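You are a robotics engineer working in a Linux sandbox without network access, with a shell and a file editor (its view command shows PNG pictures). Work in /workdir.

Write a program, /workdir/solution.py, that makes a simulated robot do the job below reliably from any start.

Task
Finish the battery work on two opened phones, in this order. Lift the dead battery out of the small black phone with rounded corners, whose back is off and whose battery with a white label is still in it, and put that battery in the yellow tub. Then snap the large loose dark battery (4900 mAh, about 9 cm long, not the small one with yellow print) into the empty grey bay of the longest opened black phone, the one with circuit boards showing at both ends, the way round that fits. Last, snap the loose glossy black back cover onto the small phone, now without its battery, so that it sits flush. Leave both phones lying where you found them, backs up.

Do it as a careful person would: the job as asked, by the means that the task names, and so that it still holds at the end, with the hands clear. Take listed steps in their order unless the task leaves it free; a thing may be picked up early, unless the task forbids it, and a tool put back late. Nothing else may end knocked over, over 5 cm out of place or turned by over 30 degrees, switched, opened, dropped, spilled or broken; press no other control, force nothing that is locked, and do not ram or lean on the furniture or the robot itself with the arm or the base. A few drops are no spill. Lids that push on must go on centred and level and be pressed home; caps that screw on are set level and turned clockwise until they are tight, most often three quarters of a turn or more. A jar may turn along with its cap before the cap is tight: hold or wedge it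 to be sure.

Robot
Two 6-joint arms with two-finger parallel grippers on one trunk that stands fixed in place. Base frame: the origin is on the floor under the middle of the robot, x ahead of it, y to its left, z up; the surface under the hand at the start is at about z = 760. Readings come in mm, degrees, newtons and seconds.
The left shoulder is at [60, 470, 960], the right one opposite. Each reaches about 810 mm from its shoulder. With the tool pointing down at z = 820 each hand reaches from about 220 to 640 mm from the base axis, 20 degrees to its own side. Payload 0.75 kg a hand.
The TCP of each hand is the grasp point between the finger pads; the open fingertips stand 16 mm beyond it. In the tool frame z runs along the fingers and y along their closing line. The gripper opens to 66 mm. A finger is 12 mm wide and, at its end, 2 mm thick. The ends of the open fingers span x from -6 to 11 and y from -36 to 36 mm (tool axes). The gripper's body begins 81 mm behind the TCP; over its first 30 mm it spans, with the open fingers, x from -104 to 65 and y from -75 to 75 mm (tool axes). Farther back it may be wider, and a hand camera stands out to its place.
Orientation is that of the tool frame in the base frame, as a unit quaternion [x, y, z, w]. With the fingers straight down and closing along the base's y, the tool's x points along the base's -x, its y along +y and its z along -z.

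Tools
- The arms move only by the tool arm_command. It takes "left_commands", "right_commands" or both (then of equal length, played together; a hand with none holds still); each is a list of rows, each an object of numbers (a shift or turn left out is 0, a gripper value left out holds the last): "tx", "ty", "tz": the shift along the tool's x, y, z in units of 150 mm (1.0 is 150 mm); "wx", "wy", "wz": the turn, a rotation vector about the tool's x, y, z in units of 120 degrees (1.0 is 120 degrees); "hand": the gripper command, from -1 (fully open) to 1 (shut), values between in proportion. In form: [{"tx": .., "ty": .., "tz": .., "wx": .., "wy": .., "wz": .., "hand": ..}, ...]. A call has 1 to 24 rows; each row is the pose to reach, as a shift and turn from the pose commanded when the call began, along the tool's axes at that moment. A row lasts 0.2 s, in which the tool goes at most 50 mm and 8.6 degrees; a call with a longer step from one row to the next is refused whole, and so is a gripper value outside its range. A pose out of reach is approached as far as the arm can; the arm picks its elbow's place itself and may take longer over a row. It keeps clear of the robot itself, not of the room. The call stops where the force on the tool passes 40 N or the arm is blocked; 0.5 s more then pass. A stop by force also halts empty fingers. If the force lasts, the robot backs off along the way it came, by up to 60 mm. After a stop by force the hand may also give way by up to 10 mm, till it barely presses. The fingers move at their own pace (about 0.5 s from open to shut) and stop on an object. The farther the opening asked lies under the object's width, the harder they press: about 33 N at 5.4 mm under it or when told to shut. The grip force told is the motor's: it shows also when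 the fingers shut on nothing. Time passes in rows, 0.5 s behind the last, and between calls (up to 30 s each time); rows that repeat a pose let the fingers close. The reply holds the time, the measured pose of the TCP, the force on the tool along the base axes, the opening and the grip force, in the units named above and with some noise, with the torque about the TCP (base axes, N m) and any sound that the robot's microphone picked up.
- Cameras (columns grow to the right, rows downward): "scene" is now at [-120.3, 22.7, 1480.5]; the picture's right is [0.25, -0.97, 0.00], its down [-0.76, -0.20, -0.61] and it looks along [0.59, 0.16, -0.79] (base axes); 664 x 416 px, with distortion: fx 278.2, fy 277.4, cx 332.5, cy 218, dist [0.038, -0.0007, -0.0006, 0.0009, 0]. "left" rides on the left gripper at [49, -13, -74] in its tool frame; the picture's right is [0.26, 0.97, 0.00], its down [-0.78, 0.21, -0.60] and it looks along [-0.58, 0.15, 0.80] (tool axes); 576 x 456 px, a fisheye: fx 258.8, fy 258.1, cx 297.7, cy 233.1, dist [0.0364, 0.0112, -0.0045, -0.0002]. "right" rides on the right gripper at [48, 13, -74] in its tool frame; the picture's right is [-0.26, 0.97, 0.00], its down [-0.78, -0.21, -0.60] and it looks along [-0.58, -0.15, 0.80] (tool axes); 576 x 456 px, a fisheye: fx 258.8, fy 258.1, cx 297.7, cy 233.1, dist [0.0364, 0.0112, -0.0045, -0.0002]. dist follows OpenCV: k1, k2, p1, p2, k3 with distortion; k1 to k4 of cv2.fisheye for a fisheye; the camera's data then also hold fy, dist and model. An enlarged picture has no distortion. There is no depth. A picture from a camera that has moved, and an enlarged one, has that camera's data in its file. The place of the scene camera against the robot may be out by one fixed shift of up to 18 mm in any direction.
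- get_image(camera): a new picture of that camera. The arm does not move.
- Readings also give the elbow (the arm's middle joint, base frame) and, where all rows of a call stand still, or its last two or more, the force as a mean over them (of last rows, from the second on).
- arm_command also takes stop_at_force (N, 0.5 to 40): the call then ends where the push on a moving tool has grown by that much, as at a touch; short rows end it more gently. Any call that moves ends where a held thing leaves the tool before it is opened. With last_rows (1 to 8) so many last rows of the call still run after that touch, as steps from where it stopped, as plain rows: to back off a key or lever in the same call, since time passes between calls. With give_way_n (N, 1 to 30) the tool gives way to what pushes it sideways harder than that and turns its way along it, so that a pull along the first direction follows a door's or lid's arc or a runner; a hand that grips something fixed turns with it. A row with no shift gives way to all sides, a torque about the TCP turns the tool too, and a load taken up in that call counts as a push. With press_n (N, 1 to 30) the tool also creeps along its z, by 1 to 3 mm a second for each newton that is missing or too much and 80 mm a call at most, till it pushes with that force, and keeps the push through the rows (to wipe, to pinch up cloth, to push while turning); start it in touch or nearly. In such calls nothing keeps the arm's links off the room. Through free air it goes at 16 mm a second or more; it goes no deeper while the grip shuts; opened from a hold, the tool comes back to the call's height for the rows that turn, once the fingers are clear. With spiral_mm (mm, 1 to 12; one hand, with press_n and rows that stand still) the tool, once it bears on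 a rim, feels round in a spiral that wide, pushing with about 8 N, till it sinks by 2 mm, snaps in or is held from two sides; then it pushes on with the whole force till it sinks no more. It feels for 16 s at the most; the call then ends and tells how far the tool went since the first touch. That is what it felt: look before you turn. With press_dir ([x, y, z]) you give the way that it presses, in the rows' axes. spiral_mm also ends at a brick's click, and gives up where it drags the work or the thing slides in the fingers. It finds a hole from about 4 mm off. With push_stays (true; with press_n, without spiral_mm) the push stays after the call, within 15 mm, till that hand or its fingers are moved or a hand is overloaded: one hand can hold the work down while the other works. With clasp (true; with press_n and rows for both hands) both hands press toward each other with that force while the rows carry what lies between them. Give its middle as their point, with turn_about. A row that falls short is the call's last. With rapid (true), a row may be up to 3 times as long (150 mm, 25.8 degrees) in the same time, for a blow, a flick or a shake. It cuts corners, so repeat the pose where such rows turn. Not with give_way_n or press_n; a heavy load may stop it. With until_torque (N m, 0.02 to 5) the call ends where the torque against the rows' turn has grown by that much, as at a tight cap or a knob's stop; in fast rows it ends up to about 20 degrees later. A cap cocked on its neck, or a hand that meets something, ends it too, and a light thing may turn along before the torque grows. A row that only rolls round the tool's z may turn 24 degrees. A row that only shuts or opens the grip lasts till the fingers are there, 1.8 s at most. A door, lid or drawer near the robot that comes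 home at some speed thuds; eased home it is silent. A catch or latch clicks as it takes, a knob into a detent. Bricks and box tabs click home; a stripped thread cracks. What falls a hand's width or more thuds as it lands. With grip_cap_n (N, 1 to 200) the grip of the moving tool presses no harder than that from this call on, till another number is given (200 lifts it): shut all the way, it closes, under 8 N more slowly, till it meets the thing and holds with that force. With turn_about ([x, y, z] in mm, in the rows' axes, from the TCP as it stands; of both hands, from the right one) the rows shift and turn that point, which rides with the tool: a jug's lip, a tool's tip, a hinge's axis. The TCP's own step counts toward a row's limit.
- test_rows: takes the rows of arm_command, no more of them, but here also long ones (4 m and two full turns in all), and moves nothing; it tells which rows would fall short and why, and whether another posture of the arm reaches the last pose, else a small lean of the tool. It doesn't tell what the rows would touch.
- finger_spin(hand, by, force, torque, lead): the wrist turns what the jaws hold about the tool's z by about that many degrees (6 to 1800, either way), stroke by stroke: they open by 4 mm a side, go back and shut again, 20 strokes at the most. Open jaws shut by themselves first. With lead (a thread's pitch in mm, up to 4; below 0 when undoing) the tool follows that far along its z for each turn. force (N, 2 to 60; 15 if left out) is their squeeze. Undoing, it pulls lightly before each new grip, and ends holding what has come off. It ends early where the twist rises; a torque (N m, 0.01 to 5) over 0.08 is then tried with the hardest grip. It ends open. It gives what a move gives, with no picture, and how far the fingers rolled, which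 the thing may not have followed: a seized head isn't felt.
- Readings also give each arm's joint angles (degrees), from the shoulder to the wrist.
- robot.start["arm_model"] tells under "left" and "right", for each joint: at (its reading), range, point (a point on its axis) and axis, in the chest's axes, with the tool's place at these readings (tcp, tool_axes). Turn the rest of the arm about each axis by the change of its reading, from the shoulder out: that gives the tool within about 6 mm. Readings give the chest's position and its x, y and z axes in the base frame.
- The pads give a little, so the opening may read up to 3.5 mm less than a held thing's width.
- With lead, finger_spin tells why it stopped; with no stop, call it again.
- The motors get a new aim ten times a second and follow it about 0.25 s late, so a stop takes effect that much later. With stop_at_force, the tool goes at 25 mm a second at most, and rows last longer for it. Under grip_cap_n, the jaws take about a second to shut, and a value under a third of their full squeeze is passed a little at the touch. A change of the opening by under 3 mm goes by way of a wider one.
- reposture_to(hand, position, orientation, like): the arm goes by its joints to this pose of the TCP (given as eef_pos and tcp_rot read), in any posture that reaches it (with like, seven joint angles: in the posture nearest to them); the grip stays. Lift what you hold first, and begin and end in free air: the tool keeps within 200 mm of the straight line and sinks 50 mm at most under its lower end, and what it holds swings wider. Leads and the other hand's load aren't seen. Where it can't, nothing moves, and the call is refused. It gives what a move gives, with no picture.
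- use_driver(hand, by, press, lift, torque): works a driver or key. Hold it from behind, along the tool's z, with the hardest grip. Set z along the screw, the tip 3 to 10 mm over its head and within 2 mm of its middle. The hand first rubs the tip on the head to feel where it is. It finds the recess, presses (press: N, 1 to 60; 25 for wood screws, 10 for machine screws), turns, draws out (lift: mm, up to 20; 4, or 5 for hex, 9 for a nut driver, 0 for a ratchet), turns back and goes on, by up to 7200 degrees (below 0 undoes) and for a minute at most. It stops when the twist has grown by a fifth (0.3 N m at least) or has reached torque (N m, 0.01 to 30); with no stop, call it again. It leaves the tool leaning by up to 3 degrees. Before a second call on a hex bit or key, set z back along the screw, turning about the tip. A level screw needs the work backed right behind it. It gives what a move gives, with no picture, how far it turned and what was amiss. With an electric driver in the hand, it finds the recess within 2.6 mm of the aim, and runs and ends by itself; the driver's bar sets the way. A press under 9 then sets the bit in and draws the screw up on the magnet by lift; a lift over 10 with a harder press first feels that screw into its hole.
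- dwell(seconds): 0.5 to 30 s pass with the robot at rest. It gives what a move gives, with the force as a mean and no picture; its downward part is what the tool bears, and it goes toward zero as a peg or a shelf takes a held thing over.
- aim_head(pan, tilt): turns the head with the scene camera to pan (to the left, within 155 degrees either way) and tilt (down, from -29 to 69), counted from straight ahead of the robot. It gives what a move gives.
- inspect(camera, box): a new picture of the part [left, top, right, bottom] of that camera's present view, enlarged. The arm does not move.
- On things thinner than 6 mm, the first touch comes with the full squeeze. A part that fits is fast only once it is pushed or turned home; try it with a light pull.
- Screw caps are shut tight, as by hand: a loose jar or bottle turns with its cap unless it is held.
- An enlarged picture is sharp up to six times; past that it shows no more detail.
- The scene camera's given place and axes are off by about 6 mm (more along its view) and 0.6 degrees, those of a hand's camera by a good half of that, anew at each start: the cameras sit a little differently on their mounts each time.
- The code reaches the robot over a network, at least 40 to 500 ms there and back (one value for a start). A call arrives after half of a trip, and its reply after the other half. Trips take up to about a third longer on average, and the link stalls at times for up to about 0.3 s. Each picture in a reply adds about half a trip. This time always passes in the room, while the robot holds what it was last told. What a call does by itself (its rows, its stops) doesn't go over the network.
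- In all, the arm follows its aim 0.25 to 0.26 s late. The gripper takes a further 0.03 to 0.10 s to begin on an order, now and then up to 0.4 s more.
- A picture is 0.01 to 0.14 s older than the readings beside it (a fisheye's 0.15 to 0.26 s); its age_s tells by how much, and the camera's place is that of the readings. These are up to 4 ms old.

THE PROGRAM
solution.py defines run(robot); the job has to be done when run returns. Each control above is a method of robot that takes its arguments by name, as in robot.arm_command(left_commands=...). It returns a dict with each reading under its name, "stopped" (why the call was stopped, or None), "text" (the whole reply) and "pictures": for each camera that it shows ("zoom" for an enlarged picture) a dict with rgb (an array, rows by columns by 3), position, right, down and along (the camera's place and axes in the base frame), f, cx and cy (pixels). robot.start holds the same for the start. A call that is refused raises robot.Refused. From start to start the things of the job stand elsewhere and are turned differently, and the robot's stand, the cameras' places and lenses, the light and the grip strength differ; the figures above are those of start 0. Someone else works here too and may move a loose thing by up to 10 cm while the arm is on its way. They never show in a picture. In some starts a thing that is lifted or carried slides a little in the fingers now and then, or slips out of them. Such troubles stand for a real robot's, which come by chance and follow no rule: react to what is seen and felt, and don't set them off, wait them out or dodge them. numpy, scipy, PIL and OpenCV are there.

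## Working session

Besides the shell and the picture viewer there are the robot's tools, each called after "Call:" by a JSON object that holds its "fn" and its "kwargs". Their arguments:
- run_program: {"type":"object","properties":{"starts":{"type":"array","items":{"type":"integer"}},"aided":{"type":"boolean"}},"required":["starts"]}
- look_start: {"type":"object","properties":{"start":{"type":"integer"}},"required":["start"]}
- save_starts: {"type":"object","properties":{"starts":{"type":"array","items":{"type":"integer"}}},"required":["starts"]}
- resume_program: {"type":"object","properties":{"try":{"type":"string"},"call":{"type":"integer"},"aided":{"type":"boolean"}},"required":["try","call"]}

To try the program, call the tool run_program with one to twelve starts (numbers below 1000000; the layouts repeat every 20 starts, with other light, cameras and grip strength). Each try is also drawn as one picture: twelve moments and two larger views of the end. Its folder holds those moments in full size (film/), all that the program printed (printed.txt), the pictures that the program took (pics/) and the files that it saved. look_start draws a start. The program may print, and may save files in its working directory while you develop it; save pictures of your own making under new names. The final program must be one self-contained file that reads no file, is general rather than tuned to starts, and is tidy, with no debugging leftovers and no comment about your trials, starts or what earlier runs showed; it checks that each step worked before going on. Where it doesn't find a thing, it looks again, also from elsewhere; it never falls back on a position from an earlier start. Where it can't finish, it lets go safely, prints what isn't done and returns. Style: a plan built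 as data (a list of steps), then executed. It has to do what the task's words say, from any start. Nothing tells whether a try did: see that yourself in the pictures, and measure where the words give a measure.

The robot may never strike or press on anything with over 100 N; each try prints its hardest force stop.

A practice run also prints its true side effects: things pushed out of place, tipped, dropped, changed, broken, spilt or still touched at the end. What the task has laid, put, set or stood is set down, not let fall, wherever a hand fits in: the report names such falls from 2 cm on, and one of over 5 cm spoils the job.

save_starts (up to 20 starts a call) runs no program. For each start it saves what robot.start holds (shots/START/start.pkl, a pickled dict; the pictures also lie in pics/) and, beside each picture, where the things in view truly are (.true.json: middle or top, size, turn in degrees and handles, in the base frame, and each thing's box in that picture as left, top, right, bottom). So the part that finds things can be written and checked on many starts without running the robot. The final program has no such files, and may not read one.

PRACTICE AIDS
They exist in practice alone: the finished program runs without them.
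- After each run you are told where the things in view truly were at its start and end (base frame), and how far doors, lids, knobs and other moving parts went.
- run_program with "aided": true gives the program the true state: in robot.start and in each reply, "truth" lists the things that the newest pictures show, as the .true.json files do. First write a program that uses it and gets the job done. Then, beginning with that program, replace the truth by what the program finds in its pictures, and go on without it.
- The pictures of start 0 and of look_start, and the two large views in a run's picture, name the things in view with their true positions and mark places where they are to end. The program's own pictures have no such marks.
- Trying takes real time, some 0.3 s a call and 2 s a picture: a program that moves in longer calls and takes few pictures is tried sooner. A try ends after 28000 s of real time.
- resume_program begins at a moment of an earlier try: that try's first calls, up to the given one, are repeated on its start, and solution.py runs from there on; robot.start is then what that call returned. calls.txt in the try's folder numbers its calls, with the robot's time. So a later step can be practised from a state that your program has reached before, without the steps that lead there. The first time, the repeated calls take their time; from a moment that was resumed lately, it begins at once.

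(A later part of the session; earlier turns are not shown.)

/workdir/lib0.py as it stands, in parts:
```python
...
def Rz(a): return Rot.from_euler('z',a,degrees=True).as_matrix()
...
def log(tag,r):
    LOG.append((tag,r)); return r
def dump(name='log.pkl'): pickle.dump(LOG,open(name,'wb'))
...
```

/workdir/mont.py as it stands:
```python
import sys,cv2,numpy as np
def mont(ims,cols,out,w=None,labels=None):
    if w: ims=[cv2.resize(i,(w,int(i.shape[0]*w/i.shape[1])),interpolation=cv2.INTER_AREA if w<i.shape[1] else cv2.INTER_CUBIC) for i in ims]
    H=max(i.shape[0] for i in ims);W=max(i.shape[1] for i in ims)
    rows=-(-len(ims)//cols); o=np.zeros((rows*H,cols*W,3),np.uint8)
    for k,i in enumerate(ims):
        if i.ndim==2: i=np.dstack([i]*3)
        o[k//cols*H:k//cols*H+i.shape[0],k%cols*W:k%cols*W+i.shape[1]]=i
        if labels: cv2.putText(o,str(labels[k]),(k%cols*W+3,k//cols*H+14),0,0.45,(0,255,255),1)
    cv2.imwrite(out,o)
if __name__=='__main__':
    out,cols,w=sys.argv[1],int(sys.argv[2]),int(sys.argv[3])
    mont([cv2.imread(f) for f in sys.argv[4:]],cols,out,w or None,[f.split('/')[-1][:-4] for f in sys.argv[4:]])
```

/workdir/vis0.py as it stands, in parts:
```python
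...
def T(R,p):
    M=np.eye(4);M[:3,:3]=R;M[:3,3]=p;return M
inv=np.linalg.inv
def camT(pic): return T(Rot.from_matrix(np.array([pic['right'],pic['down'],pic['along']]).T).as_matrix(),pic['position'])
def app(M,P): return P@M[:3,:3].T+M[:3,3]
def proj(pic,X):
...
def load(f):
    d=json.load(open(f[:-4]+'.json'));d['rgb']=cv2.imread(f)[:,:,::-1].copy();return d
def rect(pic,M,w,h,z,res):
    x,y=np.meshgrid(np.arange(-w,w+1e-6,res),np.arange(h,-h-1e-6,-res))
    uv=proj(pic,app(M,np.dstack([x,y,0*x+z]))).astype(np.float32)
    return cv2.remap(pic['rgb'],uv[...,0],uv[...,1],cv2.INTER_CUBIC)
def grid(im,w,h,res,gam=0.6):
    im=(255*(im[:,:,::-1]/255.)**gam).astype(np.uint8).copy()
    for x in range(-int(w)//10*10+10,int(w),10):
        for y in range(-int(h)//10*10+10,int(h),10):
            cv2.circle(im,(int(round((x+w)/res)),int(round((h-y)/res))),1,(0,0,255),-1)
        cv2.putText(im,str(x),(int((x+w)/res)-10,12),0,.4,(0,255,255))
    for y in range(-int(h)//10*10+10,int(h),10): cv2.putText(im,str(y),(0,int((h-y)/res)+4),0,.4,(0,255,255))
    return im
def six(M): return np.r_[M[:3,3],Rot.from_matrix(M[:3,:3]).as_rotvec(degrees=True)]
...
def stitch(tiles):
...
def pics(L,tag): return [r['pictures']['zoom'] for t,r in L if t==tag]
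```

View /workdir/v/a.png

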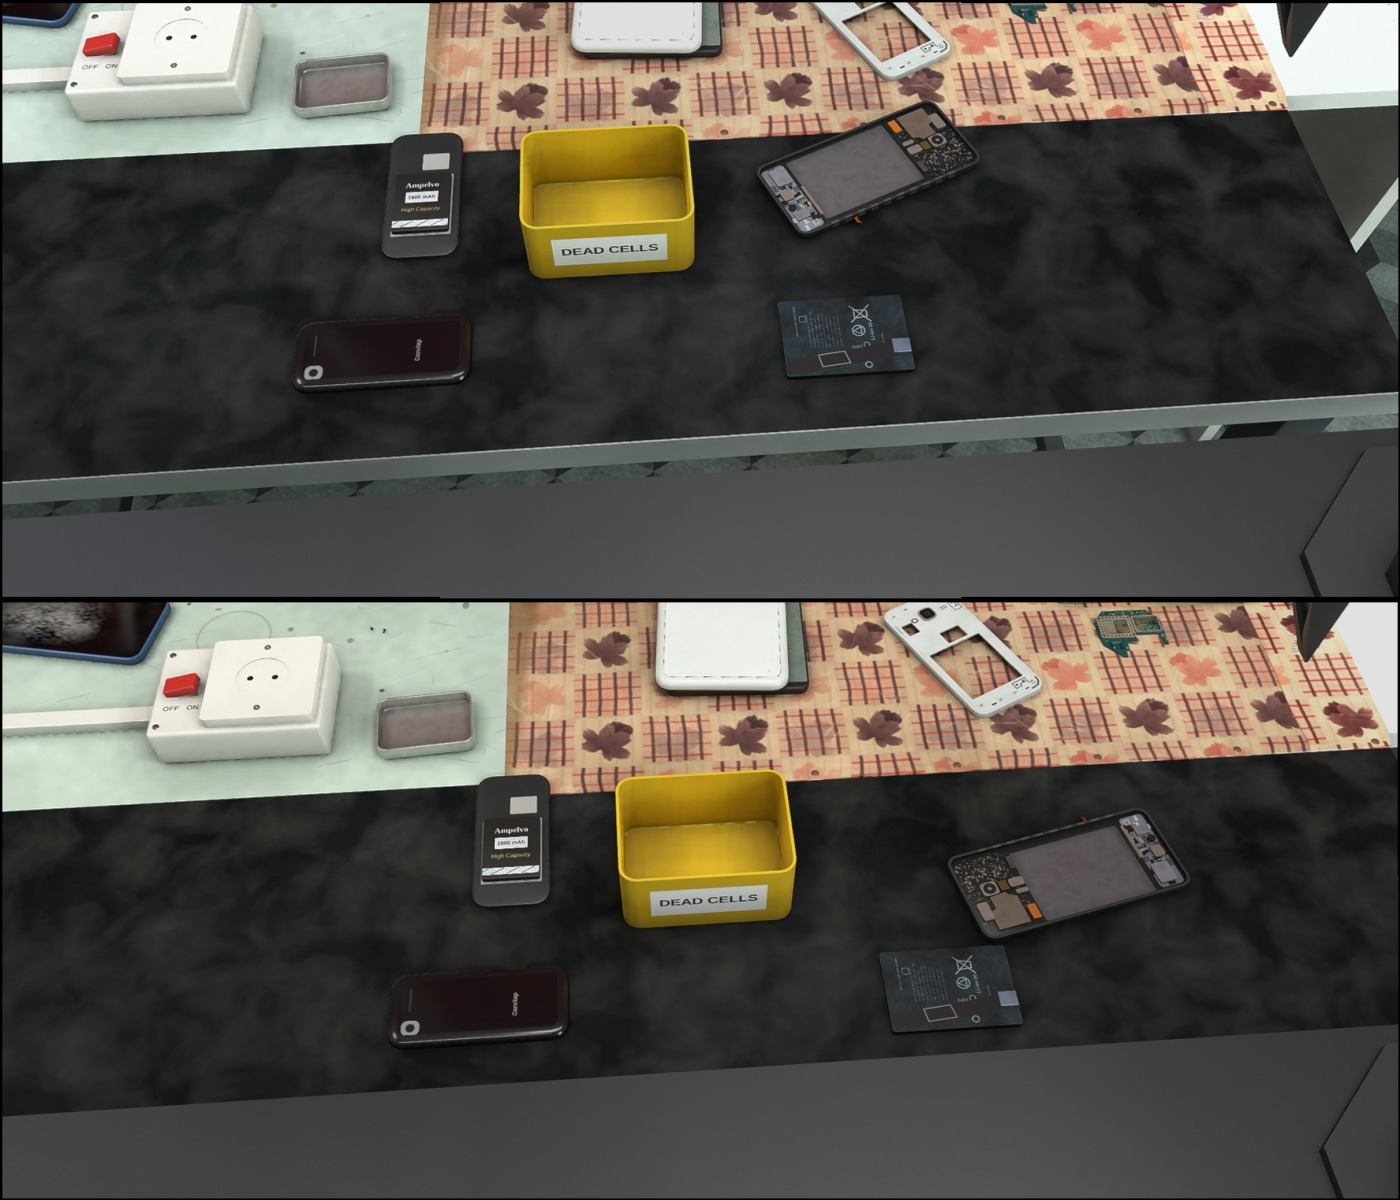

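View /workdir/v/b.png

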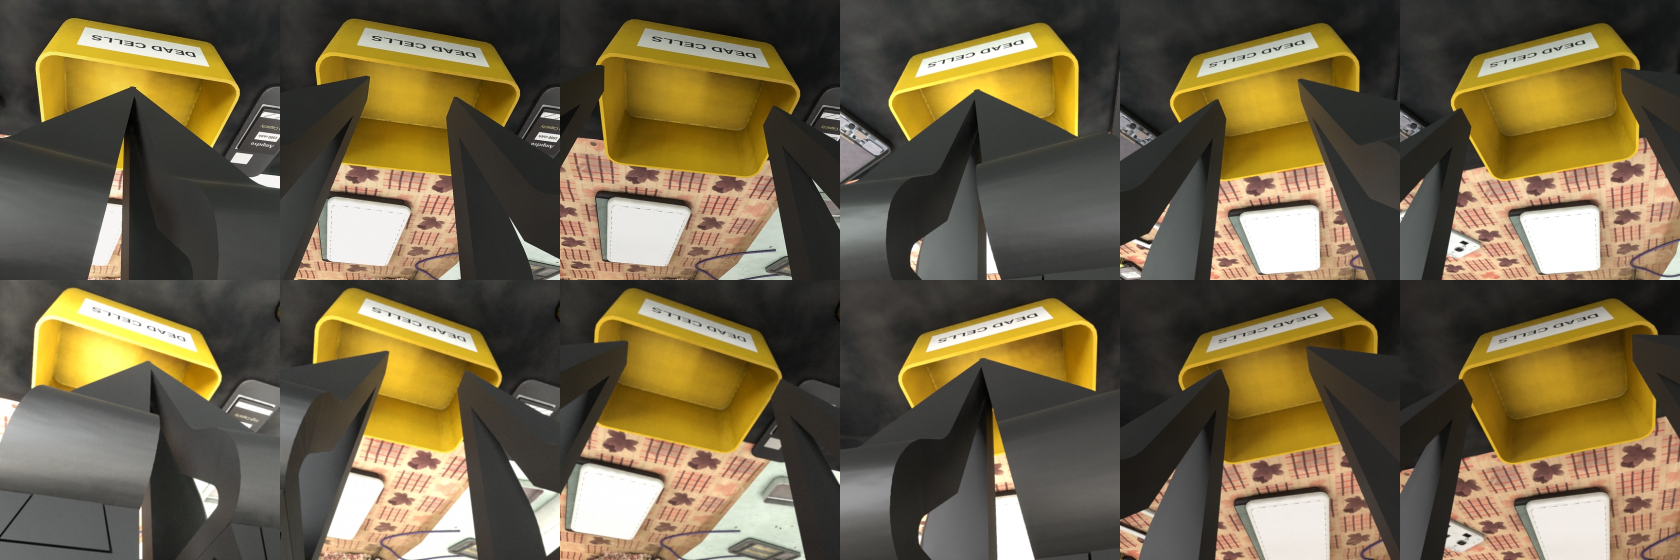

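```bash
cd /workdir; cat > loc0.py <<'E'
from vis0 import *
TABLE=760.
ORG=np.array([50.,-700.]); SHAPE=(750,1300)
def blur(a,s): return cv2.GaussianBlur(a,(0,0),s)
def ground(sl):
    x,y=np.mgrid[sl]
    return np.dstack([x+ORG[0],y+ORG[1],np.full(x.shape,TABLE)])
def grain(pic,C,G,free=None):
    if 'log' not in pic: pic['log']=np.log(blur(pic['rgb'].astype(np.float32).mean(2),0.8).clip(0)+30)
    X=app(inv(C),G); uv=proj(pic,X).astype(np.float32); h,w=pic['log'].shape
    ok=(X[...,2]>10)&(uv[...,0]>3)&(uv[...,1]>3)&(uv[...,0]<w-4)&(uv[...,1]<h-4)
    if free is not None: ok&=free
    m=ok.astype(np.float32); g=cv2.remap(pic['log'],uv[...,0],uv[...,1],cv2.INTER_LINEAR)*m
    d=(blur(g,.9)/(blur(m,.9)+1e-6)-blur(g,3)/(blur(m,3)+1e-6))*m
    return d/np.sqrt(blur(d*d,3)/(blur(m,3)+1e-6)+0.006**2),ok
def window(pic,C):
    c=C[:3,3]+C[:3,:3]@np.array([0,-.35,.94])*(C[2,3]-TABLE)
    r=int(np.clip(1.15*(C[2,3]-TABLE),130,230)); i,j=(c[:2]-ORG).astype(int)
    return np.s_[max(i-r,0):min(i+r,SHAPE[0]),max(j-r,0):min(j+r,SHAPE[1])]
def jac(C,G):
    d=G-C[:3,3]; x,y,z=d.T; o=np.ones_like(x); u,v=x/z,y/z
    return np.stack([o,0*o,-u,-u*y,z+u*x,-y],-1),np.stack([0*o,o,-v,-z-v*y,v*x,x],-1)
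def nudge(C,d): return T(Rot.from_rotvec(d[3:]).as_matrix()@C[:3,:3],C[:3,3]+d[:3])
def coarse(M,pic,C,reach=30,half=16):
    sl=window(pic,C);G=ground(sl);a,ok=grain(pic,C,G);a=blur(a,1.);b=blur(M[sl],1.)
    src=[];dst=[]
    for i in range(half,a.shape[0]-half,14):
        for j in range(half,a.shape[1]-half,14):
            s=np.s_[i-half:i+half+1,j-half:j+half+1]
            if ok[s].mean()<.9 or a[s].std()<.15: continue
            i0,j0=max(i-half-reach,0),max(j-half-reach,0)
            sc=cv2.matchTemplate(b[i0:i+half+reach+1,j0:j+half+reach+1],a[s],cv2.TM_CCOEFF_NORMED)
            _,v,_,(dj,di)=cv2.minMaxLoc(sc)
            if v>.6: src.append(G[i,j]);dst.append(G[i0+di+half,j0+dj+half])
    if len(src)<8: return C,0
    X=app(inv(C),np.array(src)); x=X[:,:2]/X[:,2:]; dst=np.array(dst)
    H,inl=cv2.findHomography(np.array(src)[:,:2],dst[:,:2],cv2.RANSAC,1.5,maxIters=4000); inl=inl.ravel()>0
    Ci=inv(C);_,rv,tv=cv2.solvePnP(dst[inl],x[inl].copy(),np.eye(3),None,Rot.from_matrix(Ci[:3,:3]).as_rotvec(),Ci[:3,3].copy(),True)
    return inv(T(Rot.from_rotvec(rv.ravel()).as_matrix(),tv.ravel())),(int(inl.sum()),len(inl))
def fine(M,pic,C,free=None,n=10):
    sl=window(pic,C);G=ground(sl);b=M[sl]
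    for it in range(n):
        a,ok=grain(pic,C,G,None if free is None else free[sl])
        ncc=blur(a*b,4)/np.sqrt(blur(a*a,4)*blur(b*b*ok,4)+1e-3)
        ok=cv2.erode(ok.astype(np.uint8),np.ones((7,7)))>0
        w=ok*(ncc>.6)*(ncc-.6)/(1.03-ncc)
        k=w>0;gx,gy=np.gradient((a+b)/2);Jx,Jy=jac(C,G[k]);J=gx[k,None]*Jx+gy[k,None]*Jy
        Hs=J.T@(J*w[k,None]);d=np.linalg.solve(Hs+1e-3*np.eye(6),J.T@(w[k]*(a-b)[k]))
        C=nudge(C,d)
        if np.abs(d[:3]).max()<.01:break
    return C,dict(area=int((ok&(ncc>.8)).sum()),it=it,G=G,w=w,a=a,b=b,ncc=ncc,ok=ok)
E
cat > an3.py <<'E'
from loc0 import *
import sys
s=int(sys.argv[1])
L=pickle.load(open(f'runs/005_start{s}/log.pkl','rb'))
P=stitch(pics(L,'tile'));G=ground(np.s_[:SHAPE[0],:SHAPE[1]]);M,ok=grain(P,camT(P),G)
ims=[];out={}
for n in ('black smartphone','black back cover','large phone battery','opened smartphone'):
    for i,p in enumerate(pics(L,n)):
        t=time.time();C0=camT(p);C,k=coarse(M,p,C0,40);C,k2=coarse(M,p,C,8);C2,r=fine(M,p,C);out[n,i]=C2
        print(n[6:12],i,k,k2,r['area'],r['it'],six(inv(C)@C2),C2[:3,3]-C0[:3,3],six(C2@inv(C0))[3:],round(time.time()-t,1))
        if i in(0,3): ims.append(np.dstack([(128+40*r['a']).clip(0,255)]*2+[(r['w']*30).clip(0,255)]).astype(np.uint8))
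mont(ims,4,'v/a.png');pickle.dump(out,open(f'poses{s}.pkl','wb'))
E
python3 an3.py 7
```

```text
smartp 0 (144, 246) (204, 265) 37175 5 [-0.55  0.01  0.01 -0.01  0.12  0.1 ] [  8.54 -10.4    2.29] [ 2.48 -3.34  2.95] 0.3
smartp 1 (118, 197) (164, 214) 33315 4 [-0.57  0.35  0.31  0.08  0.26 -0.02] [ 4.54 -8.91  3.14] [ 2.46 -3.59  2.84] 0.2
smartp 2 (100, 176) (129, 189) 25174 5 [ 0.2   1.    0.04  0.28 -0.04 -0.09] [ 3.47 -5.27  7.64] [ 2.37 -3.83  2.81] 0.2
smartp 3 (95, 167) (129, 177) 27292 2 [-0.79  0.16  0.23  0.1   0.17  0.18] [ 2.77 -7.17  5.41] [ 2.44 -3.78  2.76] 0.2
smartp 4 (142, 225) (205, 255) 38151 4 [-1.5   0.2  -0.1  -0.01  0.35  0.12] [  5.99 -10.63   1.69] [ 2.74 -3.61  2.89] 0.2
smartp 5 (91, 171) (132, 177) 22454 7 [-0.18 -0.17 -0.43 -0.12  0.06 -0.05] [10.39 -9.61  1.05] [ 2.46 -3.15  2.55] 0.2
smartp 6 (133, 201) (171, 219) 24329 4 [-0.29 -0.11 -0.25 -0.01  0.08  0.15] [12.72 -5.09  4.02] [ 2.03 -2.96  2.53] 0.2
smartp 7 (120, 186) (155, 201) 24819 5 [-0.43 -0.1   0.07 -0.04  0.21  0.08] [11.44 -3.37  5.8 ] [ 1.81 -2.97  2.45] 0.2
smartp 8 (130, 233) (190, 245) 29061 5 [ 0.41 -0.68 -0.44 -0.23 -0.11 -0.02] [12.05 -7.46  2.21] [ 2.32 -3.07  2.62] 0.2
back c 0 (168, 218) (217, 245) 38586 9 [-0.15 -0.64 -0.13 -0.22  0.02 -0.02] [ 5.49 -8.6   1.11] [ 1.6  -3.53  2.03] 0.3
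back c 1 (118, 143) (133, 160) 26461 2 [-0.11 -0.01 -0.07 -0.05  0.02 -0.04] [ 2.26 -7.36  2.21] [ 1.47 -3.59  1.84] 0.2
back c 2 (111, 170) (138, 158) 26912 4 [ 0.19  0.89  0.2   0.19 -0.09  0.02] [ 2.03 -3.82  6.03] [ 1.28 -3.82  1.9 ] 0.2
back c 3 (101, 134) (130, 155) 24558 8 [-1.16 -1.06  0.14 -0.32  0.31  0.29] [ 1.68 -5.13  4.44] [ 1.06 -3.8   1.43] 0.2
back c 4 (149, 182) (172, 216) 31464 5 [ 0.04 -1.05 -0.35 -0.35 -0.03 -0.01] [ 4.05 -8.17  1.12] [ 1.63 -3.68  1.88] 0.2
back c 5 (109, 127) (139, 140) 28109 3 [ 0.71 -0.39  0.2  -0.13 -0.23 -0.11] [ 7.3  -7.42  1.28] [ 1.38 -3.11  1.58] 0.1
back c 6 (121, 185) (149, 154) 26032 9 [-0.61  0.09 -0.17  0.02  0.19  0.02] [ 9.66 -3.95  4.58] [ 0.99 -3.04  1.9 ] 0.3
back c 7 (94, 146) (113, 122) 18228 8 [-0.11 -0.42 -0.24 -0.16  0.09  0.08] [ 7.54 -3.41  5.85] [ 1.08 -3.35  1.58] 0.2
back c 8 (143, 192) (181, 196) 33288 4 [ 0.01 -0.41  0.26 -0.1  -0.05 -0.02] [ 9.42 -6.43  2.01] [ 1.42 -3.15  1.82] 0.2
phone  0 (200, 258) (205, 236) 41880 6 [ 0.65 -1.23 -1.04 -0.27 -0.08 -0.08] [12.74 -9.76 -2.2 ] [ 1.   -0.29  0.23] 0.3
phone  1 (132, 183) (133, 169) 23593 9 [-1.    1.49 -1.63  0.41  0.03 -0.18] [  9.67 -11.03  -1.41] [1.05 0.28 0.5 ] 0.2
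phone  2 (82, 207) (82, 121) 15521 5 [ 0.59  0.21 -0.06 -0.04 -0.29 -0.06] [ 2.87 -6.37 -0.98] [ 0.74 -0.98  0.22] 0.2
phone  3 (77, 151) (90, 126) 17156 5 [-1.19  2.62 -0.56  0.65  0.09 -0.18] [ 5.25 -8.9  -1.74] [ 0.78 -0.64  0.2 ] 0.2
phone  4 (165, 235) (171, 208) 27010 9 [ 0.84 -4.01  2.39 -1.16 -0.19  0.16] [ 10.36 -12.08  -6.9 ] [ 0.91 -1.2   0.24] 0.3
phone  5 (140, 180) (127, 162) 25589 5 [ 0.69 -0.62 -0.03 -0.18 -0.16 -0.15] [15.82 -9.02 -2.72] [1.24 0.17 0.34] 0.2
phone  6 (118, 198) (117, 167) 23595 9 [ 2.01  0.83  0.82  0.18 -0.49 -0.06] [15.05 -2.42 -2.17] [0.46 0.38 0.33] 0.3
phone  7 (93, 155) (85, 133) 15081 9 [ 1.25  4.8   2.42  1.31 -0.48  0.49] [13.79 -0.09 -1.6 ] [0.33 0.47 0.45] 0.2
phone  8 (140, 204) (139, 186) 28051 6 [ 1.65  0.72  0.26  0.18 -0.38 -0.06] [15.47 -5.02 -2.73] [0.79 0.2  0.25] 0.2
 smart 0 (179, 289) (199, 298) 44007 6 [-1.05  1.99 -2.14  0.63  0.4   0.18] [ 15.9  -10.95  -1.94] [ 0.86 -0.31  0.1 ] 0.3
 smart 1 (115, 199) (157, 204) 32622 4 [-1.96 -1.18  0.01 -0.3   0.48 -0.08] [  9.72 -12.06  -1.24] [ 0.89 -0.74  0.19] 0.2
 smart 2 (133, 221) (141, 200) 27509 2 [ 0.13  0.11 -0.02  0.   -0.08  0.01] [ 6.07 -8.18 -0.42] [ 0.65 -0.89  0.11] 0.2
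 smart 3 (109, 172) (126, 180) 25315 3 [-1.12  0.01 -0.2   0.02  0.26  0.09] [  7.62 -10.83  -1.06] [ 0.84 -0.83  0.11] 0.2
 smart 4 (175, 269) (205, 251) 45047 5 [-0.78 -0.87  0.12 -0.21  0.19 -0.02] [ 12.62 -12.68  -1.37] [ 1.03 -0.56  0.13] 0.2
 smart 5 (150, 210) (157, 205) 36401 4 [ 0.43 -0.85  0.02 -0.26 -0.13 -0.05] [18.11 -9.38 -2.1 ] [ 0.75 -0.    0.15] 0.2
 smart 6 (135, 218) (154, 220) 30742 3 [ 0.47 -0.2  -0.17 -0.02 -0.11 -0.01] [16.45 -3.4  -1.82] [0.29 0.02 0.09] 0.2
 smart 7 (87, 169) (90, 153) 16999 5 [ 0.49 -2.33  0.49 -0.75 -0.28 -0.09] [13.53 -2.15 -5.64] [ 0.46 -1.25  0.35] 0.2
 smart 8 (180, 253) (200, 255) 38449 4 [ 1.14 -1.01  0.26 -0.26 -0.25 -0.02] [17.73 -5.55 -1.95] [0.5  0.05 0.09] 0.2
```

View /workdir/v/a.png

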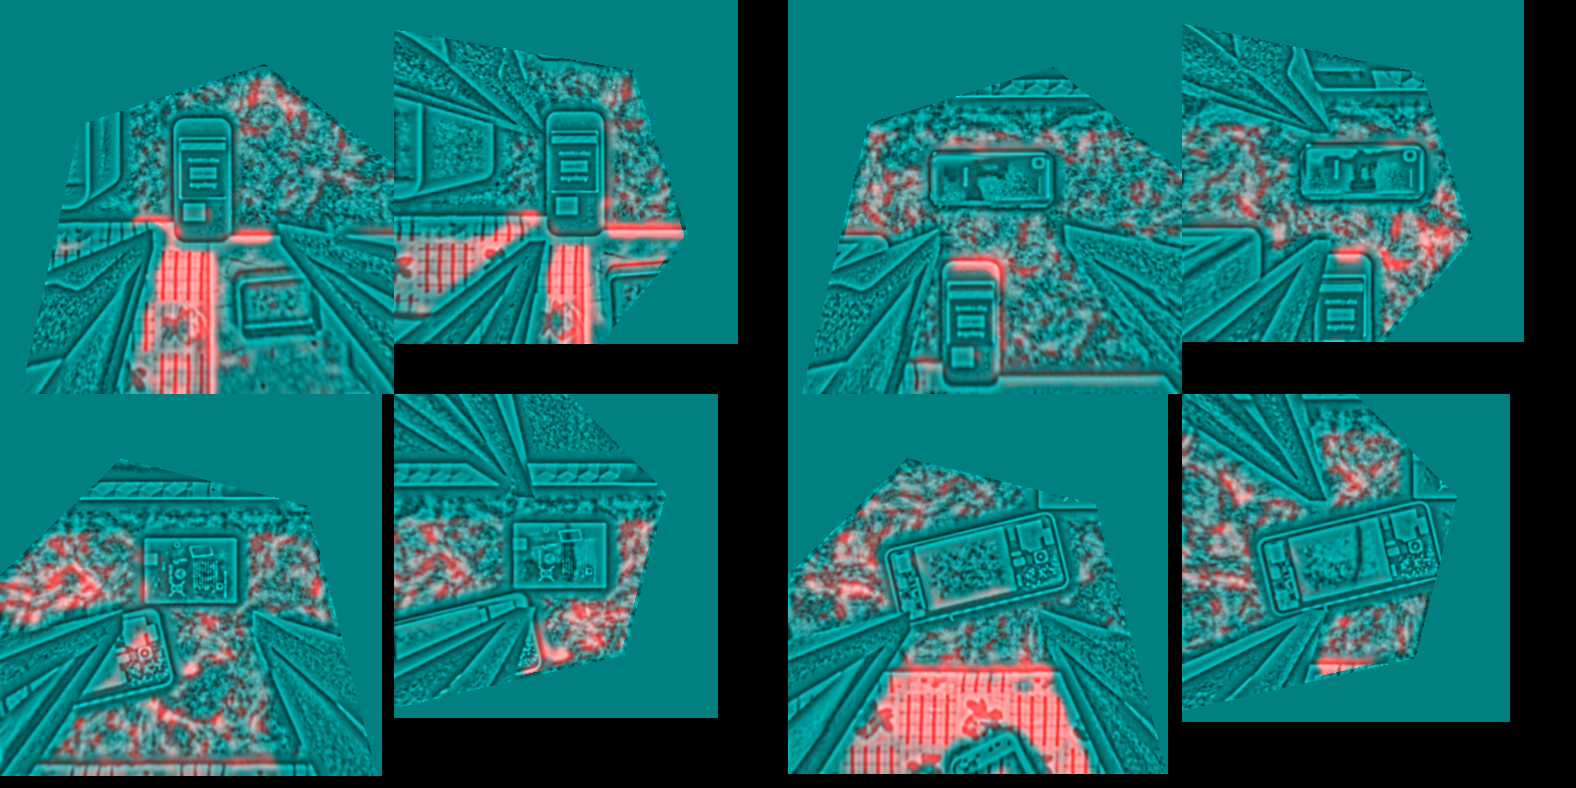

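```bash
cd /workdir; cat >> loc0.py <<'E'
def freemask(C,boxes):
    m=np.ones(SHAPE,np.uint8)
    for M,(w,l,h) in boxes:
        P=app(M,np.array([[x*(w/2+2.5),y*(l/2+2.5),z] for x in(-1,1) for y in(-1,1) for z in(0,h)]));c=C[:3,3]
        g=c+(P-c)*((TABLE-c[2])/np.minimum(P[:,2]-c[2],-5))[:,None]
        cv2.fillConvexPoly(m,cv2.convexHull(np.round(g[:,:2]-ORG)[:,::-1].astype(np.int32)),0)
    return m>0
E
cat > ba.py <<'E'
from loc0 import *
import sys
run=sys.argv[1]
L=pickle.load(open(f'runs/{run}/log.pkl','rb'))
def boxes(r): return [(T(Rz(t['yaw']),[*t['centre'][:2],760]),(*t['size'][:2],t['foot_top_z'][1]-760)) for t in r['truth'] if 'size' in t]
half=float(sys.argv[2])
for t,r in L:
    if 'zoom' in r['pictures']: r['pictures']['zoom']['cx']+=half;r['pictures']['zoom']['cy']+=half
P=stitch(pics(L,'tile'));G0=ground(np.s_[:SHAPE[0],:SHAPE[1]]);Cs=camT(P)
# shift onto the true frame with the tub's rim
tr={t['name']:t for t in L[0][1]['truth']}
def shift(Cs):
    c=tr['yellow dead cell tub']['centre']
    im=rect(P,inv(Cs)@T(np.eye(3),[c[0],c[1],820]),120,120,0,.5);y=(im[...,0]>2*im[...,2]+20)&(im[...,1]>1.7*im[...,2]+10)
    n,lab,st,_=cv2.connectedComponentsWithStats(y.astype(np.uint8));k=1+st[1:,4].argmax();x0,y0,w,h,_=st[k]
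    Cs=Cs.copy();Cs[0,3]-=(x0+w-.5)*.5-120-45;Cs[1,3]-=120-(y0+h/2-.5)*.5;return Cs
Cs=shift(Cs)
views=[(t,r['pictures']['zoom'],boxes(r)) for t,r in L if t in tr]
poses=[None]*len(views)
for it in range(5):
    M,okM=grain(P,Cs,G0,freemask(Cs,boxes(L[0][1])));S=np.zeros((2,2));g=np.zeros(2);A=0
    for i,(n,p,bx) in enumerate(views):
        C=poses[i]
        if C is None: C,k=coarse(M,p,camT(p),40)
        if it<3: C,k=coarse(M,p,C,8)
        C,r=fine(M,p,C,freemask(C,bx)&okM);poses[i]=C;A+=r['w'].sum()
        k=r['w']>0;gx,gy=np.gradient((r['a']+r['b'])/2);Jx,Jy=jac(C,r['G'][k]);Sx,Sy=jac(Cs,r['G'][k])
        J=np.hstack([gx[k,None]*Jx+gy[k,None]*Jy,-(gx[k,None]*Sx+gy[k,None]*Sy)[:,3:5]]);w=r['w'][k]
        H=J.T@(J*w[:,None]);b=J.T@(w*(r['a']-r['b'])[k]);K=H[6:,:6]@inv(H[:6,:6]);S+=H[6:,6:]-K@H[:6,6:];g+=b[6:]-K@b[:6]
    d=np.linalg.solve(S,g);print(np.degrees(d).round(3),A)
    if it<4: Cs=shift(nudge(Cs,np.r_[0,0,0,d,0]))
print('scene',Cs[:3,3]-camT(P)[:3,3],six(Cs@inv(camT(P)))[3:])
if len(sys.argv)>3:
  for (n,p,b),C in zip(views,poses): print(n[6:12],C[:3,3]-camT(p)[:3,3],six(C@inv(camT(p)))[3:])
pickle.dump((P,Cs,[(n,p,C,[x for x in r['truth'] if x['name']==n]) for (n,p,b),C,r in zip(views,poses,[r for t,r in L if t in tr])]),open(f'ba_{run}.pkl','wb'))
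E
python3 ba.py 005_start7 0 & python3 ba.py 005_start0 0 > o.txt; wait; cat o.txt;python3 ba.py 005_start7 -0.5 v & python3 ba.py 005_start0 -0.5 > o.txt; wait; cat o.txt
```

```text
[0.09 0.37] 3.6821808e+06
[0.01 0.05] 3.8332635e+06
[0.   0.01] 3.846494e+06
[-0.  0.] 3.8454085e+06
[0. 0.] 3.8443818e+06
scene [-5.75  0.5   0.  ] [ 0.1   0.43 -0.  ]
[-0.33 -0.03] 4.7304215e+06
[-0.03 -0.01] 4.9295415e+06
[-0. -0.] 4.928608e+06
[-0. -0.] 4.9190125e+06
[0. 0.] 4.9223865e+06
scene [-17.75 -11.75   0.  ] [-0.36 -0.04 -0.  ]
[0.09 0.35] 3.6990122e+06
[0.01 0.05] 3.8321538e+06
[0.   0.01] 3.8470955e+06
[0. 0.] 3.8370248e+06
[0. 0.] 3.8390205e+06
scene [-5.75  0.5   0.  ] [0.1 0.4 0. ]
smartp [-4.75 -9.54  1.  ] [ 2.5  -3.1   2.81]
smartp [-8.99 -7.89  2.27] [ 2.45 -3.34  2.64]
smartp [-10.25  -3.95   5.98] [ 2.26 -3.69  2.62]
smartp [-10.7   -5.86   4.09] [ 2.32 -3.55  2.59]
smartp [-7.3  -9.17  0.93] [ 2.6  -3.27  2.68]
smartp [-3.17 -8.52 -0.14] [ 2.43 -3.02  2.42]
smartp [-1.38 -4.26  2.3 ] [ 2.16 -3.02  2.4 ]
smartp [-2.88 -2.31  4.42] [ 1.87 -3.06  2.28]
smartp [-1.58 -6.53  0.58] [ 2.37 -3.    2.51]
back c [-6.44 -7.94  0.36] [ 1.66 -3.26  1.95]
back c [-9.92 -6.46  1.87] [ 1.53 -3.29  1.71]
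back c [-10.34  -2.87   5.05] [ 1.33 -3.64  1.83]
back c [-10.49  -4.64   4.07] [ 1.26 -3.49  1.36]
back c [-7.85 -7.61  0.69] [ 1.72 -3.35  1.82]
back c [-4.83 -6.48  0.57] [ 1.37 -2.94  1.56]
back c [-3.14 -3.49  2.87] [ 1.23 -3.01  1.68]
back c [-4.24 -2.24  4.6 ] [ 1.13 -3.05  1.51]
back c [-3.02 -5.5   1.19] [ 1.41 -3.05  1.71]
phone  [ 0.56 -7.39 -2.92] [1.   0.02 0.19]
phone  [-5.   -8.5  -2.74] [ 1.01 -0.27  0.32]
phone  [-8.63 -3.58 -2.47] [ 0.72 -0.45  0.18]
phone  [-7.38 -6.39 -2.79] [ 0.8  -0.46  0.12]
phone  [-2.39 -8.82 -2.7 ] [ 1.05 -0.13  0.16]
phone  [ 2.87 -5.31 -3.3 ] [0.85 0.27 0.15]
phone  [ 1.97  0.5  -3.93] [0.49 0.28 0.21]
phone  [-0.4   3.08 -3.14] [0.32 0.11 0.12]
phone  [ 3.07 -2.21 -3.71] [0.7  0.35 0.2 ]
 smart [ 2.11 -8.3  -3.16] [ 0.97 -0.14  0.19]
 smart [-3.92 -9.32 -2.73] [ 0.95 -0.57  0.16]
 smart [-7.75 -4.59 -2.25] [ 0.57 -0.79  0.15]
 smart [-6.37 -7.49 -2.71] [ 0.76 -0.75  0.13]
 smart [-0.69 -9.52 -2.89] [ 0.97 -0.3   0.13]
 smart [ 4.14 -6.15 -3.45] [0.79 0.03 0.15]
 smart [ 3.04 -0.37 -3.74] [0.43 0.05 0.15]
 smart [ 0.88  1.66 -3.06] [ 0.31 -0.12  0.13]
 smart [ 4.31 -2.76 -3.6 ] [0.62 0.13 0.16]
[-0.33 -0.04] 4.7311435e+06
[-0.03 -0.01] 4.9251255e+06
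[-0. -0.] 4.918622e+06
[0. 0.] 4.9193335e+06
[-0. -0.] 4.918668e+06
scene [-17.75 -11.75   0.  ] [-0.36 -0.04 -0.  ]
```

```bash
cd /workdir; cat > an2.py <<'E'
from vis0 import *
P,Cs,V=pickle.load(open('ba_005_start7.pkl','rb'))
ims=[]
for n,z,w in (('black smartphone',8,35),('black back cover',6,35),('large phone battery',4.5,40),('opened smartphone',4,45)):
    st=[]
    for m,p,C,t in V:
        if m==n:
            t=t[0];st.append(rect(p,inv(C)@T(Rz(t['yaw']),[*t['centre'][:2],760]),w,88,z,.17))
    ims.append(grid(np.median(st,0),w,88,.17))
cv2.imwrite('v/a.png',np.hstack(ims))
E
python3 an2.py
```

```text
(no output)
```

View /workdir/v/a.png

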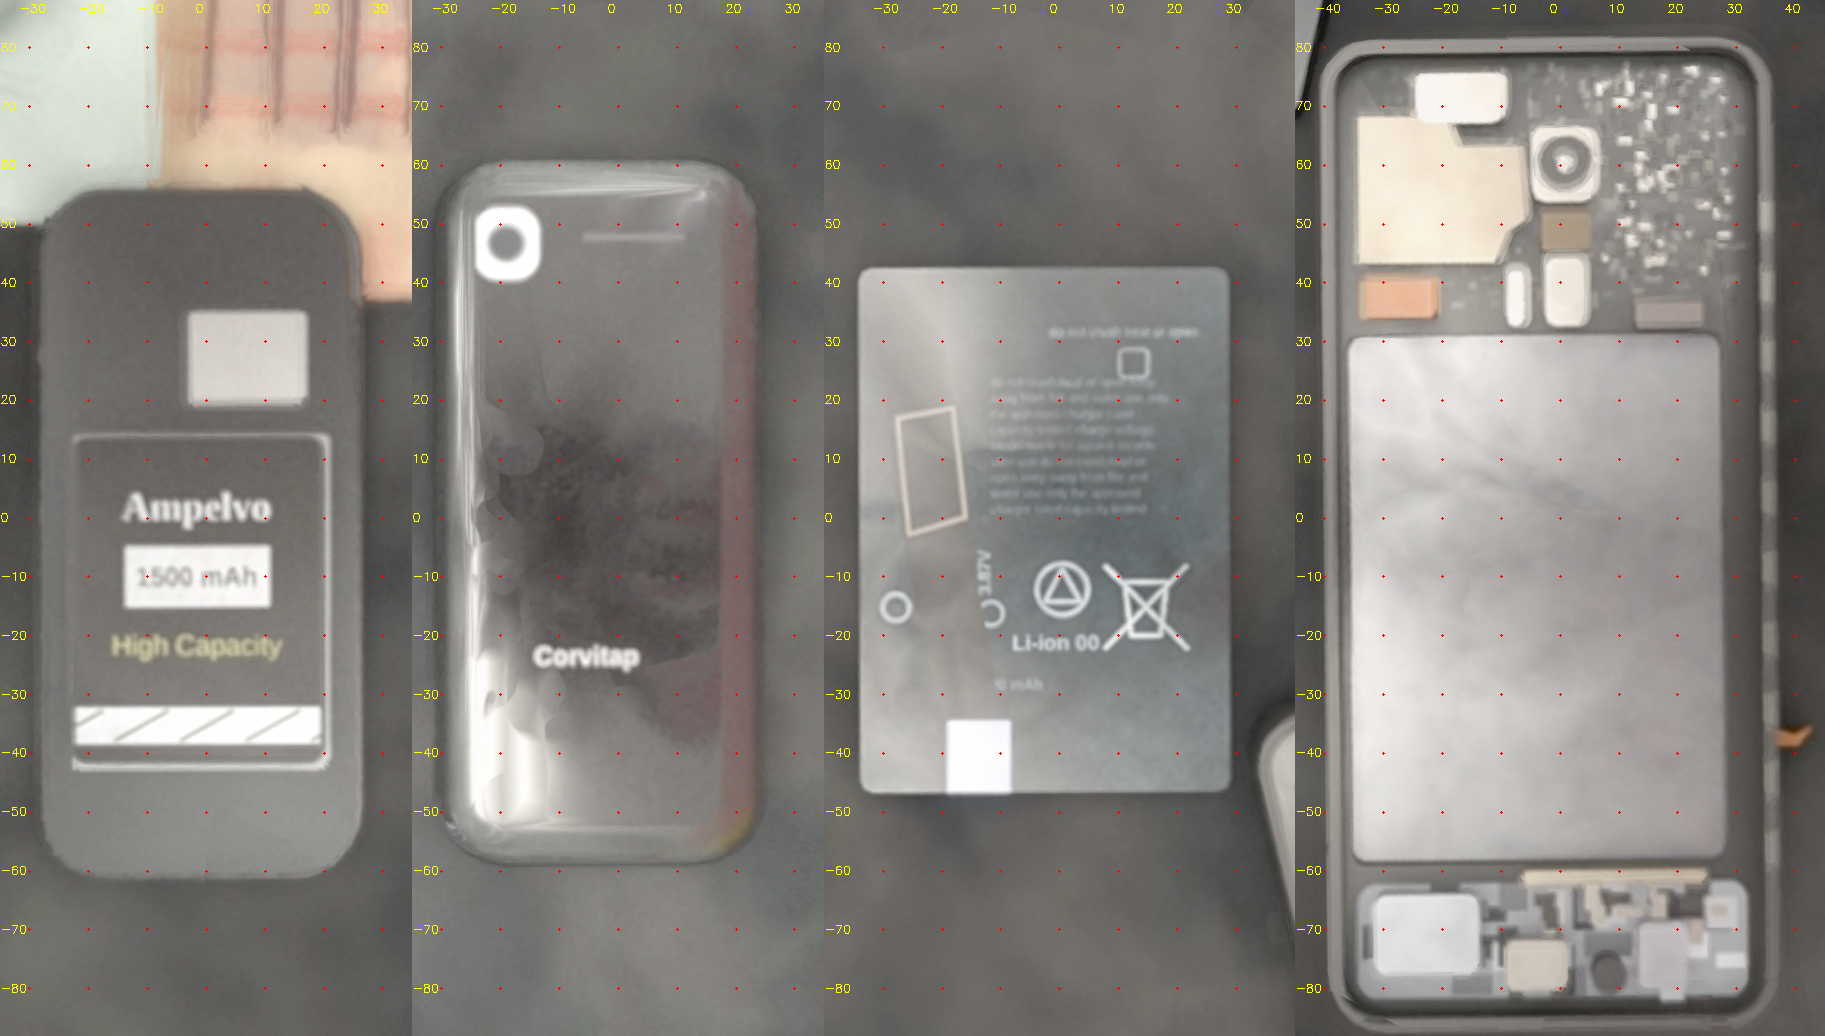

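```bash
cd /workdir; cat > edge0.py <<'E'
from loc0 import *
def loop(cx,cy,w,l,r,z,n=None,step=2.):
    if n is None: n=(max(int((w-2*r)/step),w-2*r>.8),max(int((l-2*r)/step),l-2*r>.8),int(round(r*1.57/step)) if r>1.6 else 0)
    P=[];N=[]
    for k in range(4):
        a=k*np.pi/2;d=np.round([np.cos(a),np.sin(a)]);t=np.array([-d[1],d[0]]);hw,hl=((w/2,l/2),(l/2,w/2))[k%2];m=n[1-k%2]
        for s in (np.arange(m)+.5)/max(m,1)*2-1: P.append(d*hw+t*s*(hl-r));N.append(d)
        for s in (np.arange(n[2])+.5)/max(n[2],1)*np.pi/2:
            e=d*np.cos(s)+t*np.sin(s);P.append(d*(hw-r)+t*(hl-r)+e*r);N.append(e)
    P=np.array(P)+[cx,cy];return np.c_[P,np.full(len(P),z)],np.c_[N,np.zeros(len(P))],n
def frame(pic,M,P,N):
    u=proj(pic,app(M,P));t=proj(pic,app(M,P+.1*np.cross([0,0,1.],N)))-u;t/=np.linalg.norm(t,axis=1)[:,None]+1e-12
    return u,t,np.c_[-t[:,1],t[:,0]]
def measure(pic,M,P,N,sign,R):
    if 'lrgb' not in pic: pic['lrgb']=blur(np.sqrt(pic['rgb'].astype(np.float32).clip(0)+10),.6)
    u,t,n=frame(pic,M,P,N);s=np.arange(-R-1,R+1.01,.5);h,w=pic['rgb'].shape[:2];pr=0
    for k in(-1.5,0,1.5):
        g=(u[:,None]+n[:,None]*s[None,:,None]+t[:,None]*k).astype(np.float32);pr=pr+cv2.remap(pic['lrgb'],g[...,0],g[...,1],cv2.INTER_LINEAR)/3
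    g=pr[:,:-2]-pr[:,2:];s=s[1:-1]
    g=np.where(sign[:,None]!=0,g.mean(2)*sign[:,None],np.sqrt((g**2).mean(2)))
    a,b,c=g[:,:-2],g[:,1:-1],g[:,2:];s=s[1:-1]
    sc=(b>=a)*(b>c)*b.clip(0)**.5*np.exp(-.7*(s/R)**2);k=sc.argmax(1);i=np.arange(len(u));a,b,c=a[i,k],b[i,k],c[i,k]
    off=s[k]+.25*(a-c)/np.minimum(a-2*b+c,-1e-6)
    ok=(sc[i,k]>0)&(b>.06)&(u>R+3).all(1)&(u<[w-R-4,h-R-4]).all(1)
    return u+n*off[:,None],n,ok*b/(np.abs(b)+.15),off
MOD={
'black smartphone':[(0,0,56,121,14,4,0),(8,30,20,16,1,4.3,1),(0,-12,44,57,1,4.2,1),(0,-7.7,25,10.5,0,8,1),(0,-33,42,6.3,0,8,1),(0,-12,42,55,1.5,8,0)],
'black back cover':[(0,0,57,122,14,1,0),(-16,46,11,13,4,6,1),(-16.2,46.2,6,6,3,6,-1),(5.5,47,17,1.2,0,6,1)],
'large phone battery':[(0,0,62,88,2,4.5,0),(-10.8,-38,11,12,0,4.5,1),(2.7,-10,9.5,9.5,4.75,4.5,1),(-25,-13,5.4,5.4,2.7,4.5,1),(14.8,27.7,5.4,5.4,1,4.5,1)],
'opened smartphone':[(0,0,74,163,9,8,0),(0,0,69.6,158.6,7,8,0),(-1.5,-10.5,62,88,2,4,1),(-14.5,73,15.5,8.3,2,5,1),(-25,39.7,12,6.5,.5,5,1),(3,62,11.5,12.5,3,6,1),(3.3,41.3,7.5,12,2,5,1),(-5,40,4,10.5,1.5,5,1),(20.5,37,11.5,4.5,.5,5,1),(-17.5,57.5,28,24.5,0,5,1),(-20.3,-67,17.5,13,2,5,1),(-1.8,-72,10,8.5,2,5,1),(1,-68,65.5,19,4,4,1)]}
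E
cat > cal.py <<'E'
from edge0 import *
from scipy.optimize import least_squares
D=[pickle.load(open(f'ba_005_start{s}.pkl','rb')) for s in(7,0)]
res={};ims=[]
for name,loops in MOD.items():
    V=[(d,p,C,t[0]) for d in(0,1) for n,p,C,t in D[d][2] if n==name and t]
    pose=[]
    ns=[loop(*l[:6])[2] for l in loops];par=np.array([l[:6] for l in loops],float);par0=par.copy()
    def build(par):
        o=[loop(*l,n) for l,n in zip(par,ns)];return np.vstack([a[0] for a in o]),np.vstack([a[1] for a in o]),np.concatenate([[k]*len(a[0]) for k,a in enumerate(o)])
    P,N,gid=build(par);sign=np.array([l[6] for l in loops])[gid]
    PM=lambda v:T(Rz(v[2]),[v[0],v[1],760])@np.diag([v[3]]*3+[1])
    SC=[1.0175,1.0] if len(__import__('sys').argv)<2 else eval(__import__('sys').argv[1])
    for d in(0,1):
        t=[v for v in V if v[0]==d][-1][3];V=[v for v in V if v[0]!=d or v[3]['centre']==t['centre']]
        best=max(((sum((lambda m:(m[2]*np.exp(-m[3]**2/4)).sum())(measure(p,inv(C)@PM(v),P,N,sign,3)) for dd,p,C,_ in [x for x in V if x[0]==d][::3]),v) for v in [(t['centre'][0]+a,t['centre'][1]+b,t['yaw'],SC[d]) for a in range(-6,7) for b in range(-6,7)]))
        pose.append(best[1][:3])
    pose=np.array(pose,float);dC=np.zeros((len(V),6))
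    for R in(5,4,3,2.5,2.5):
        P,N,gid=build(par)
        ms=[measure(p,inv(C)@PM([*pose[d],SC[d]]),P,N,sign,R) for d,p,C,_ in V]
        def f(x,raw=False):
            po=x[:6].reshape(2,3);pa=x[6:].reshape(-1,6);P=build(pa)[0]
            r=[((proj(p,app(inv(C)@PM([*po[d],SC[d]]),P))-m[0])*m[1]).sum(1)*m[2] for (d,p,C,_),m in zip(V,ms)]
            if raw:return np.array(r)
            return np.concatenate(r+[(pa-par0).ravel()*.3,pa[0,:2]*300])
        x=least_squares(f,np.r_[pose.ravel(),par.ravel()],loss='soft_l1',f_scale=.3,max_nfev=15).x;pose=x[:6].reshape(2,3);par=x[6:].reshape(-1,6)
    r=f(x,True);W=np.array([m[2] for m in ms])
    print(name,pose.round(2).tolist());res[name]=(pose,par)
    for k,l in enumerate(par):print('  ',l,'med',np.median(np.abs(r[:,gid==k][W[:,gid==k]>0])).round(2),'w',W[:,gid==k].mean().round(2))
    for d,p,C,_ in V[1:8:3]:
        im=cv2.resize(p['rgb'][:,:,::-1],None,fx=2,fy=2,interpolation=cv2.INTER_CUBIC);u=proj(p,app(inv(C)@PM([*pose[d],SC[d]]),build(par)[0]))*2+.5
        for a in u:cv2.circle(im,tuple(np.round(a).astype(int)),1,(0,0,255),-1)
        lo=np.maximum(u.min(0).astype(int)-20,0);ims.append(im[lo[1]:lo[1]+600,lo[0]:lo[0]+600])
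a,b,c=[res[n][0][:,:2] for n in('black smartphone','black back cover','large phone battery')]
print('scale',np.linalg.norm(a-c,axis=1)/np.hypot(150,300),np.linalg.norm(b-c,axis=1)/np.hypot(10,320),np.linalg.norm(a-b,axis=1)/np.hypot(140,20))
mont(ims[:6],3,'v/a.png');mont(ims[6:],3,'v/b.png');pickle.dump(res,open('cal.pkl','wb'))
E
python3 cal.py | tail -1
```

```text
scale [1.01 1.03] [1.01 1.03] [1.02 1.02]
```

```bash
cd /workdir; sed -i "s/^print('scale'/np.set_printoptions(precision=4);print('scale'/" cal.py; python3 cal.py "[1.014,1.026]"
```

```text
black smartphone [[408.05, 101.48, -89.82], [456.24, 153.46, -89.65]]
   [ -0.    -0.    55.08 119.66  11.85   3.59] med 0.14 w 0.88
   [ 8.05 30.01 20.26 16.28  1.    4.11] med 0.19 w 0.94
   [  0.09 -11.93  44.12  58.06   1.     4.63] med 0.14 w 0.74
   [ 0.04 -7.89 24.23 10.29 -0.    8.4 ] med 0.22 w 0.95
   [  0.02 -32.84  40.91   6.24  -0.     8.37] med 0.19 w 0.95
   [  0.04 -11.87  42.05  55.05   1.5    6.44] med 0.23 w 0.78
black back cover [[266.52, 121.0, 0.34], [312.7, 172.64, 0.52]]
   [ -0.     0.    56.23 120.5   12.34   1.62] med 0.35 w 0.81
   [-14.91  45.15  10.73  12.24   3.9    6.01] med 0.2 w 0.86
   [-15.09  45.22   5.88   5.89   3.11   5.98] med 0.13 w 0.85
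   [ 6.41 46.15 17.03  1.11  0.02  6.02] med 0.12 w 0.58
large phone battery [[257.38, -202.03, 0.19], [304.75, -154.71, 0.38]]
   [-0.   -0.   62.1  88.14  2.79  4.39] med 0.08 w 0.91
   [-11.1  -37.93  10.78  12.32   0.     4.72] med 0.13 w 0.92
   [ 3.02 -9.95  9.55  9.55  4.85  4.42] med 0.05 w 0.91
   [-24.94 -12.94   5.34   5.37   2.74   4.33] med 0.07 w 0.9
   [15.11 27.92  5.7   5.69  1.    4.32] med 0.13 w 0.83
opened smartphone [[346.53, -305.83, 13.55], [440.66, -293.68, -153.72]]
   [  0.     0.    74.02 162.73   9.43   7.58] med 0.1 w 0.7
   [ -0.02  -1.17  69.53 160.48   7.25   7.45] med 0.11 w 0.7
   [ -1.96 -10.96  62.61  88.29   2.72   3.1 ] med 0.14 w 0.77
   [-13.9   71.65  15.27   8.35   2.26   7.69] med 0.13 w 0.54
   [-23.91  38.89  12.13   6.24   0.5    7.44] med 0.13 w 0.58
   [ 3.   60.73 11.26 12.36  2.83  7.28] med 0.13 w 0.61
   [ 3.   39.84  7.27 11.37  2.25  7.26] med 0.11 w 0.65
   [-4.96 38.84  3.91  9.33  1.5   7.28] med 0.11 w 0.64
   [19.99 35.9  11.12  4.24  0.5   6.66] med 0.1 w 0.66
   [-17.23  56.82  27.6   24.2   -0.     7.17] med 0.23 w 0.44
   [-20.9  -65.75  17.23  13.26   2.31   7.04] med 0.09 w 0.92
   [ -2.91 -71.42  10.2    9.71   2.3    7.25] med 0.32 w 0.83
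   [  0.07 -67.86  65.    19.09   3.28   5.04] med 0.16 w 0.73
scale [1.0103 1.0238] [1.0094 1.0228] [1.0102 1.024 ]
```

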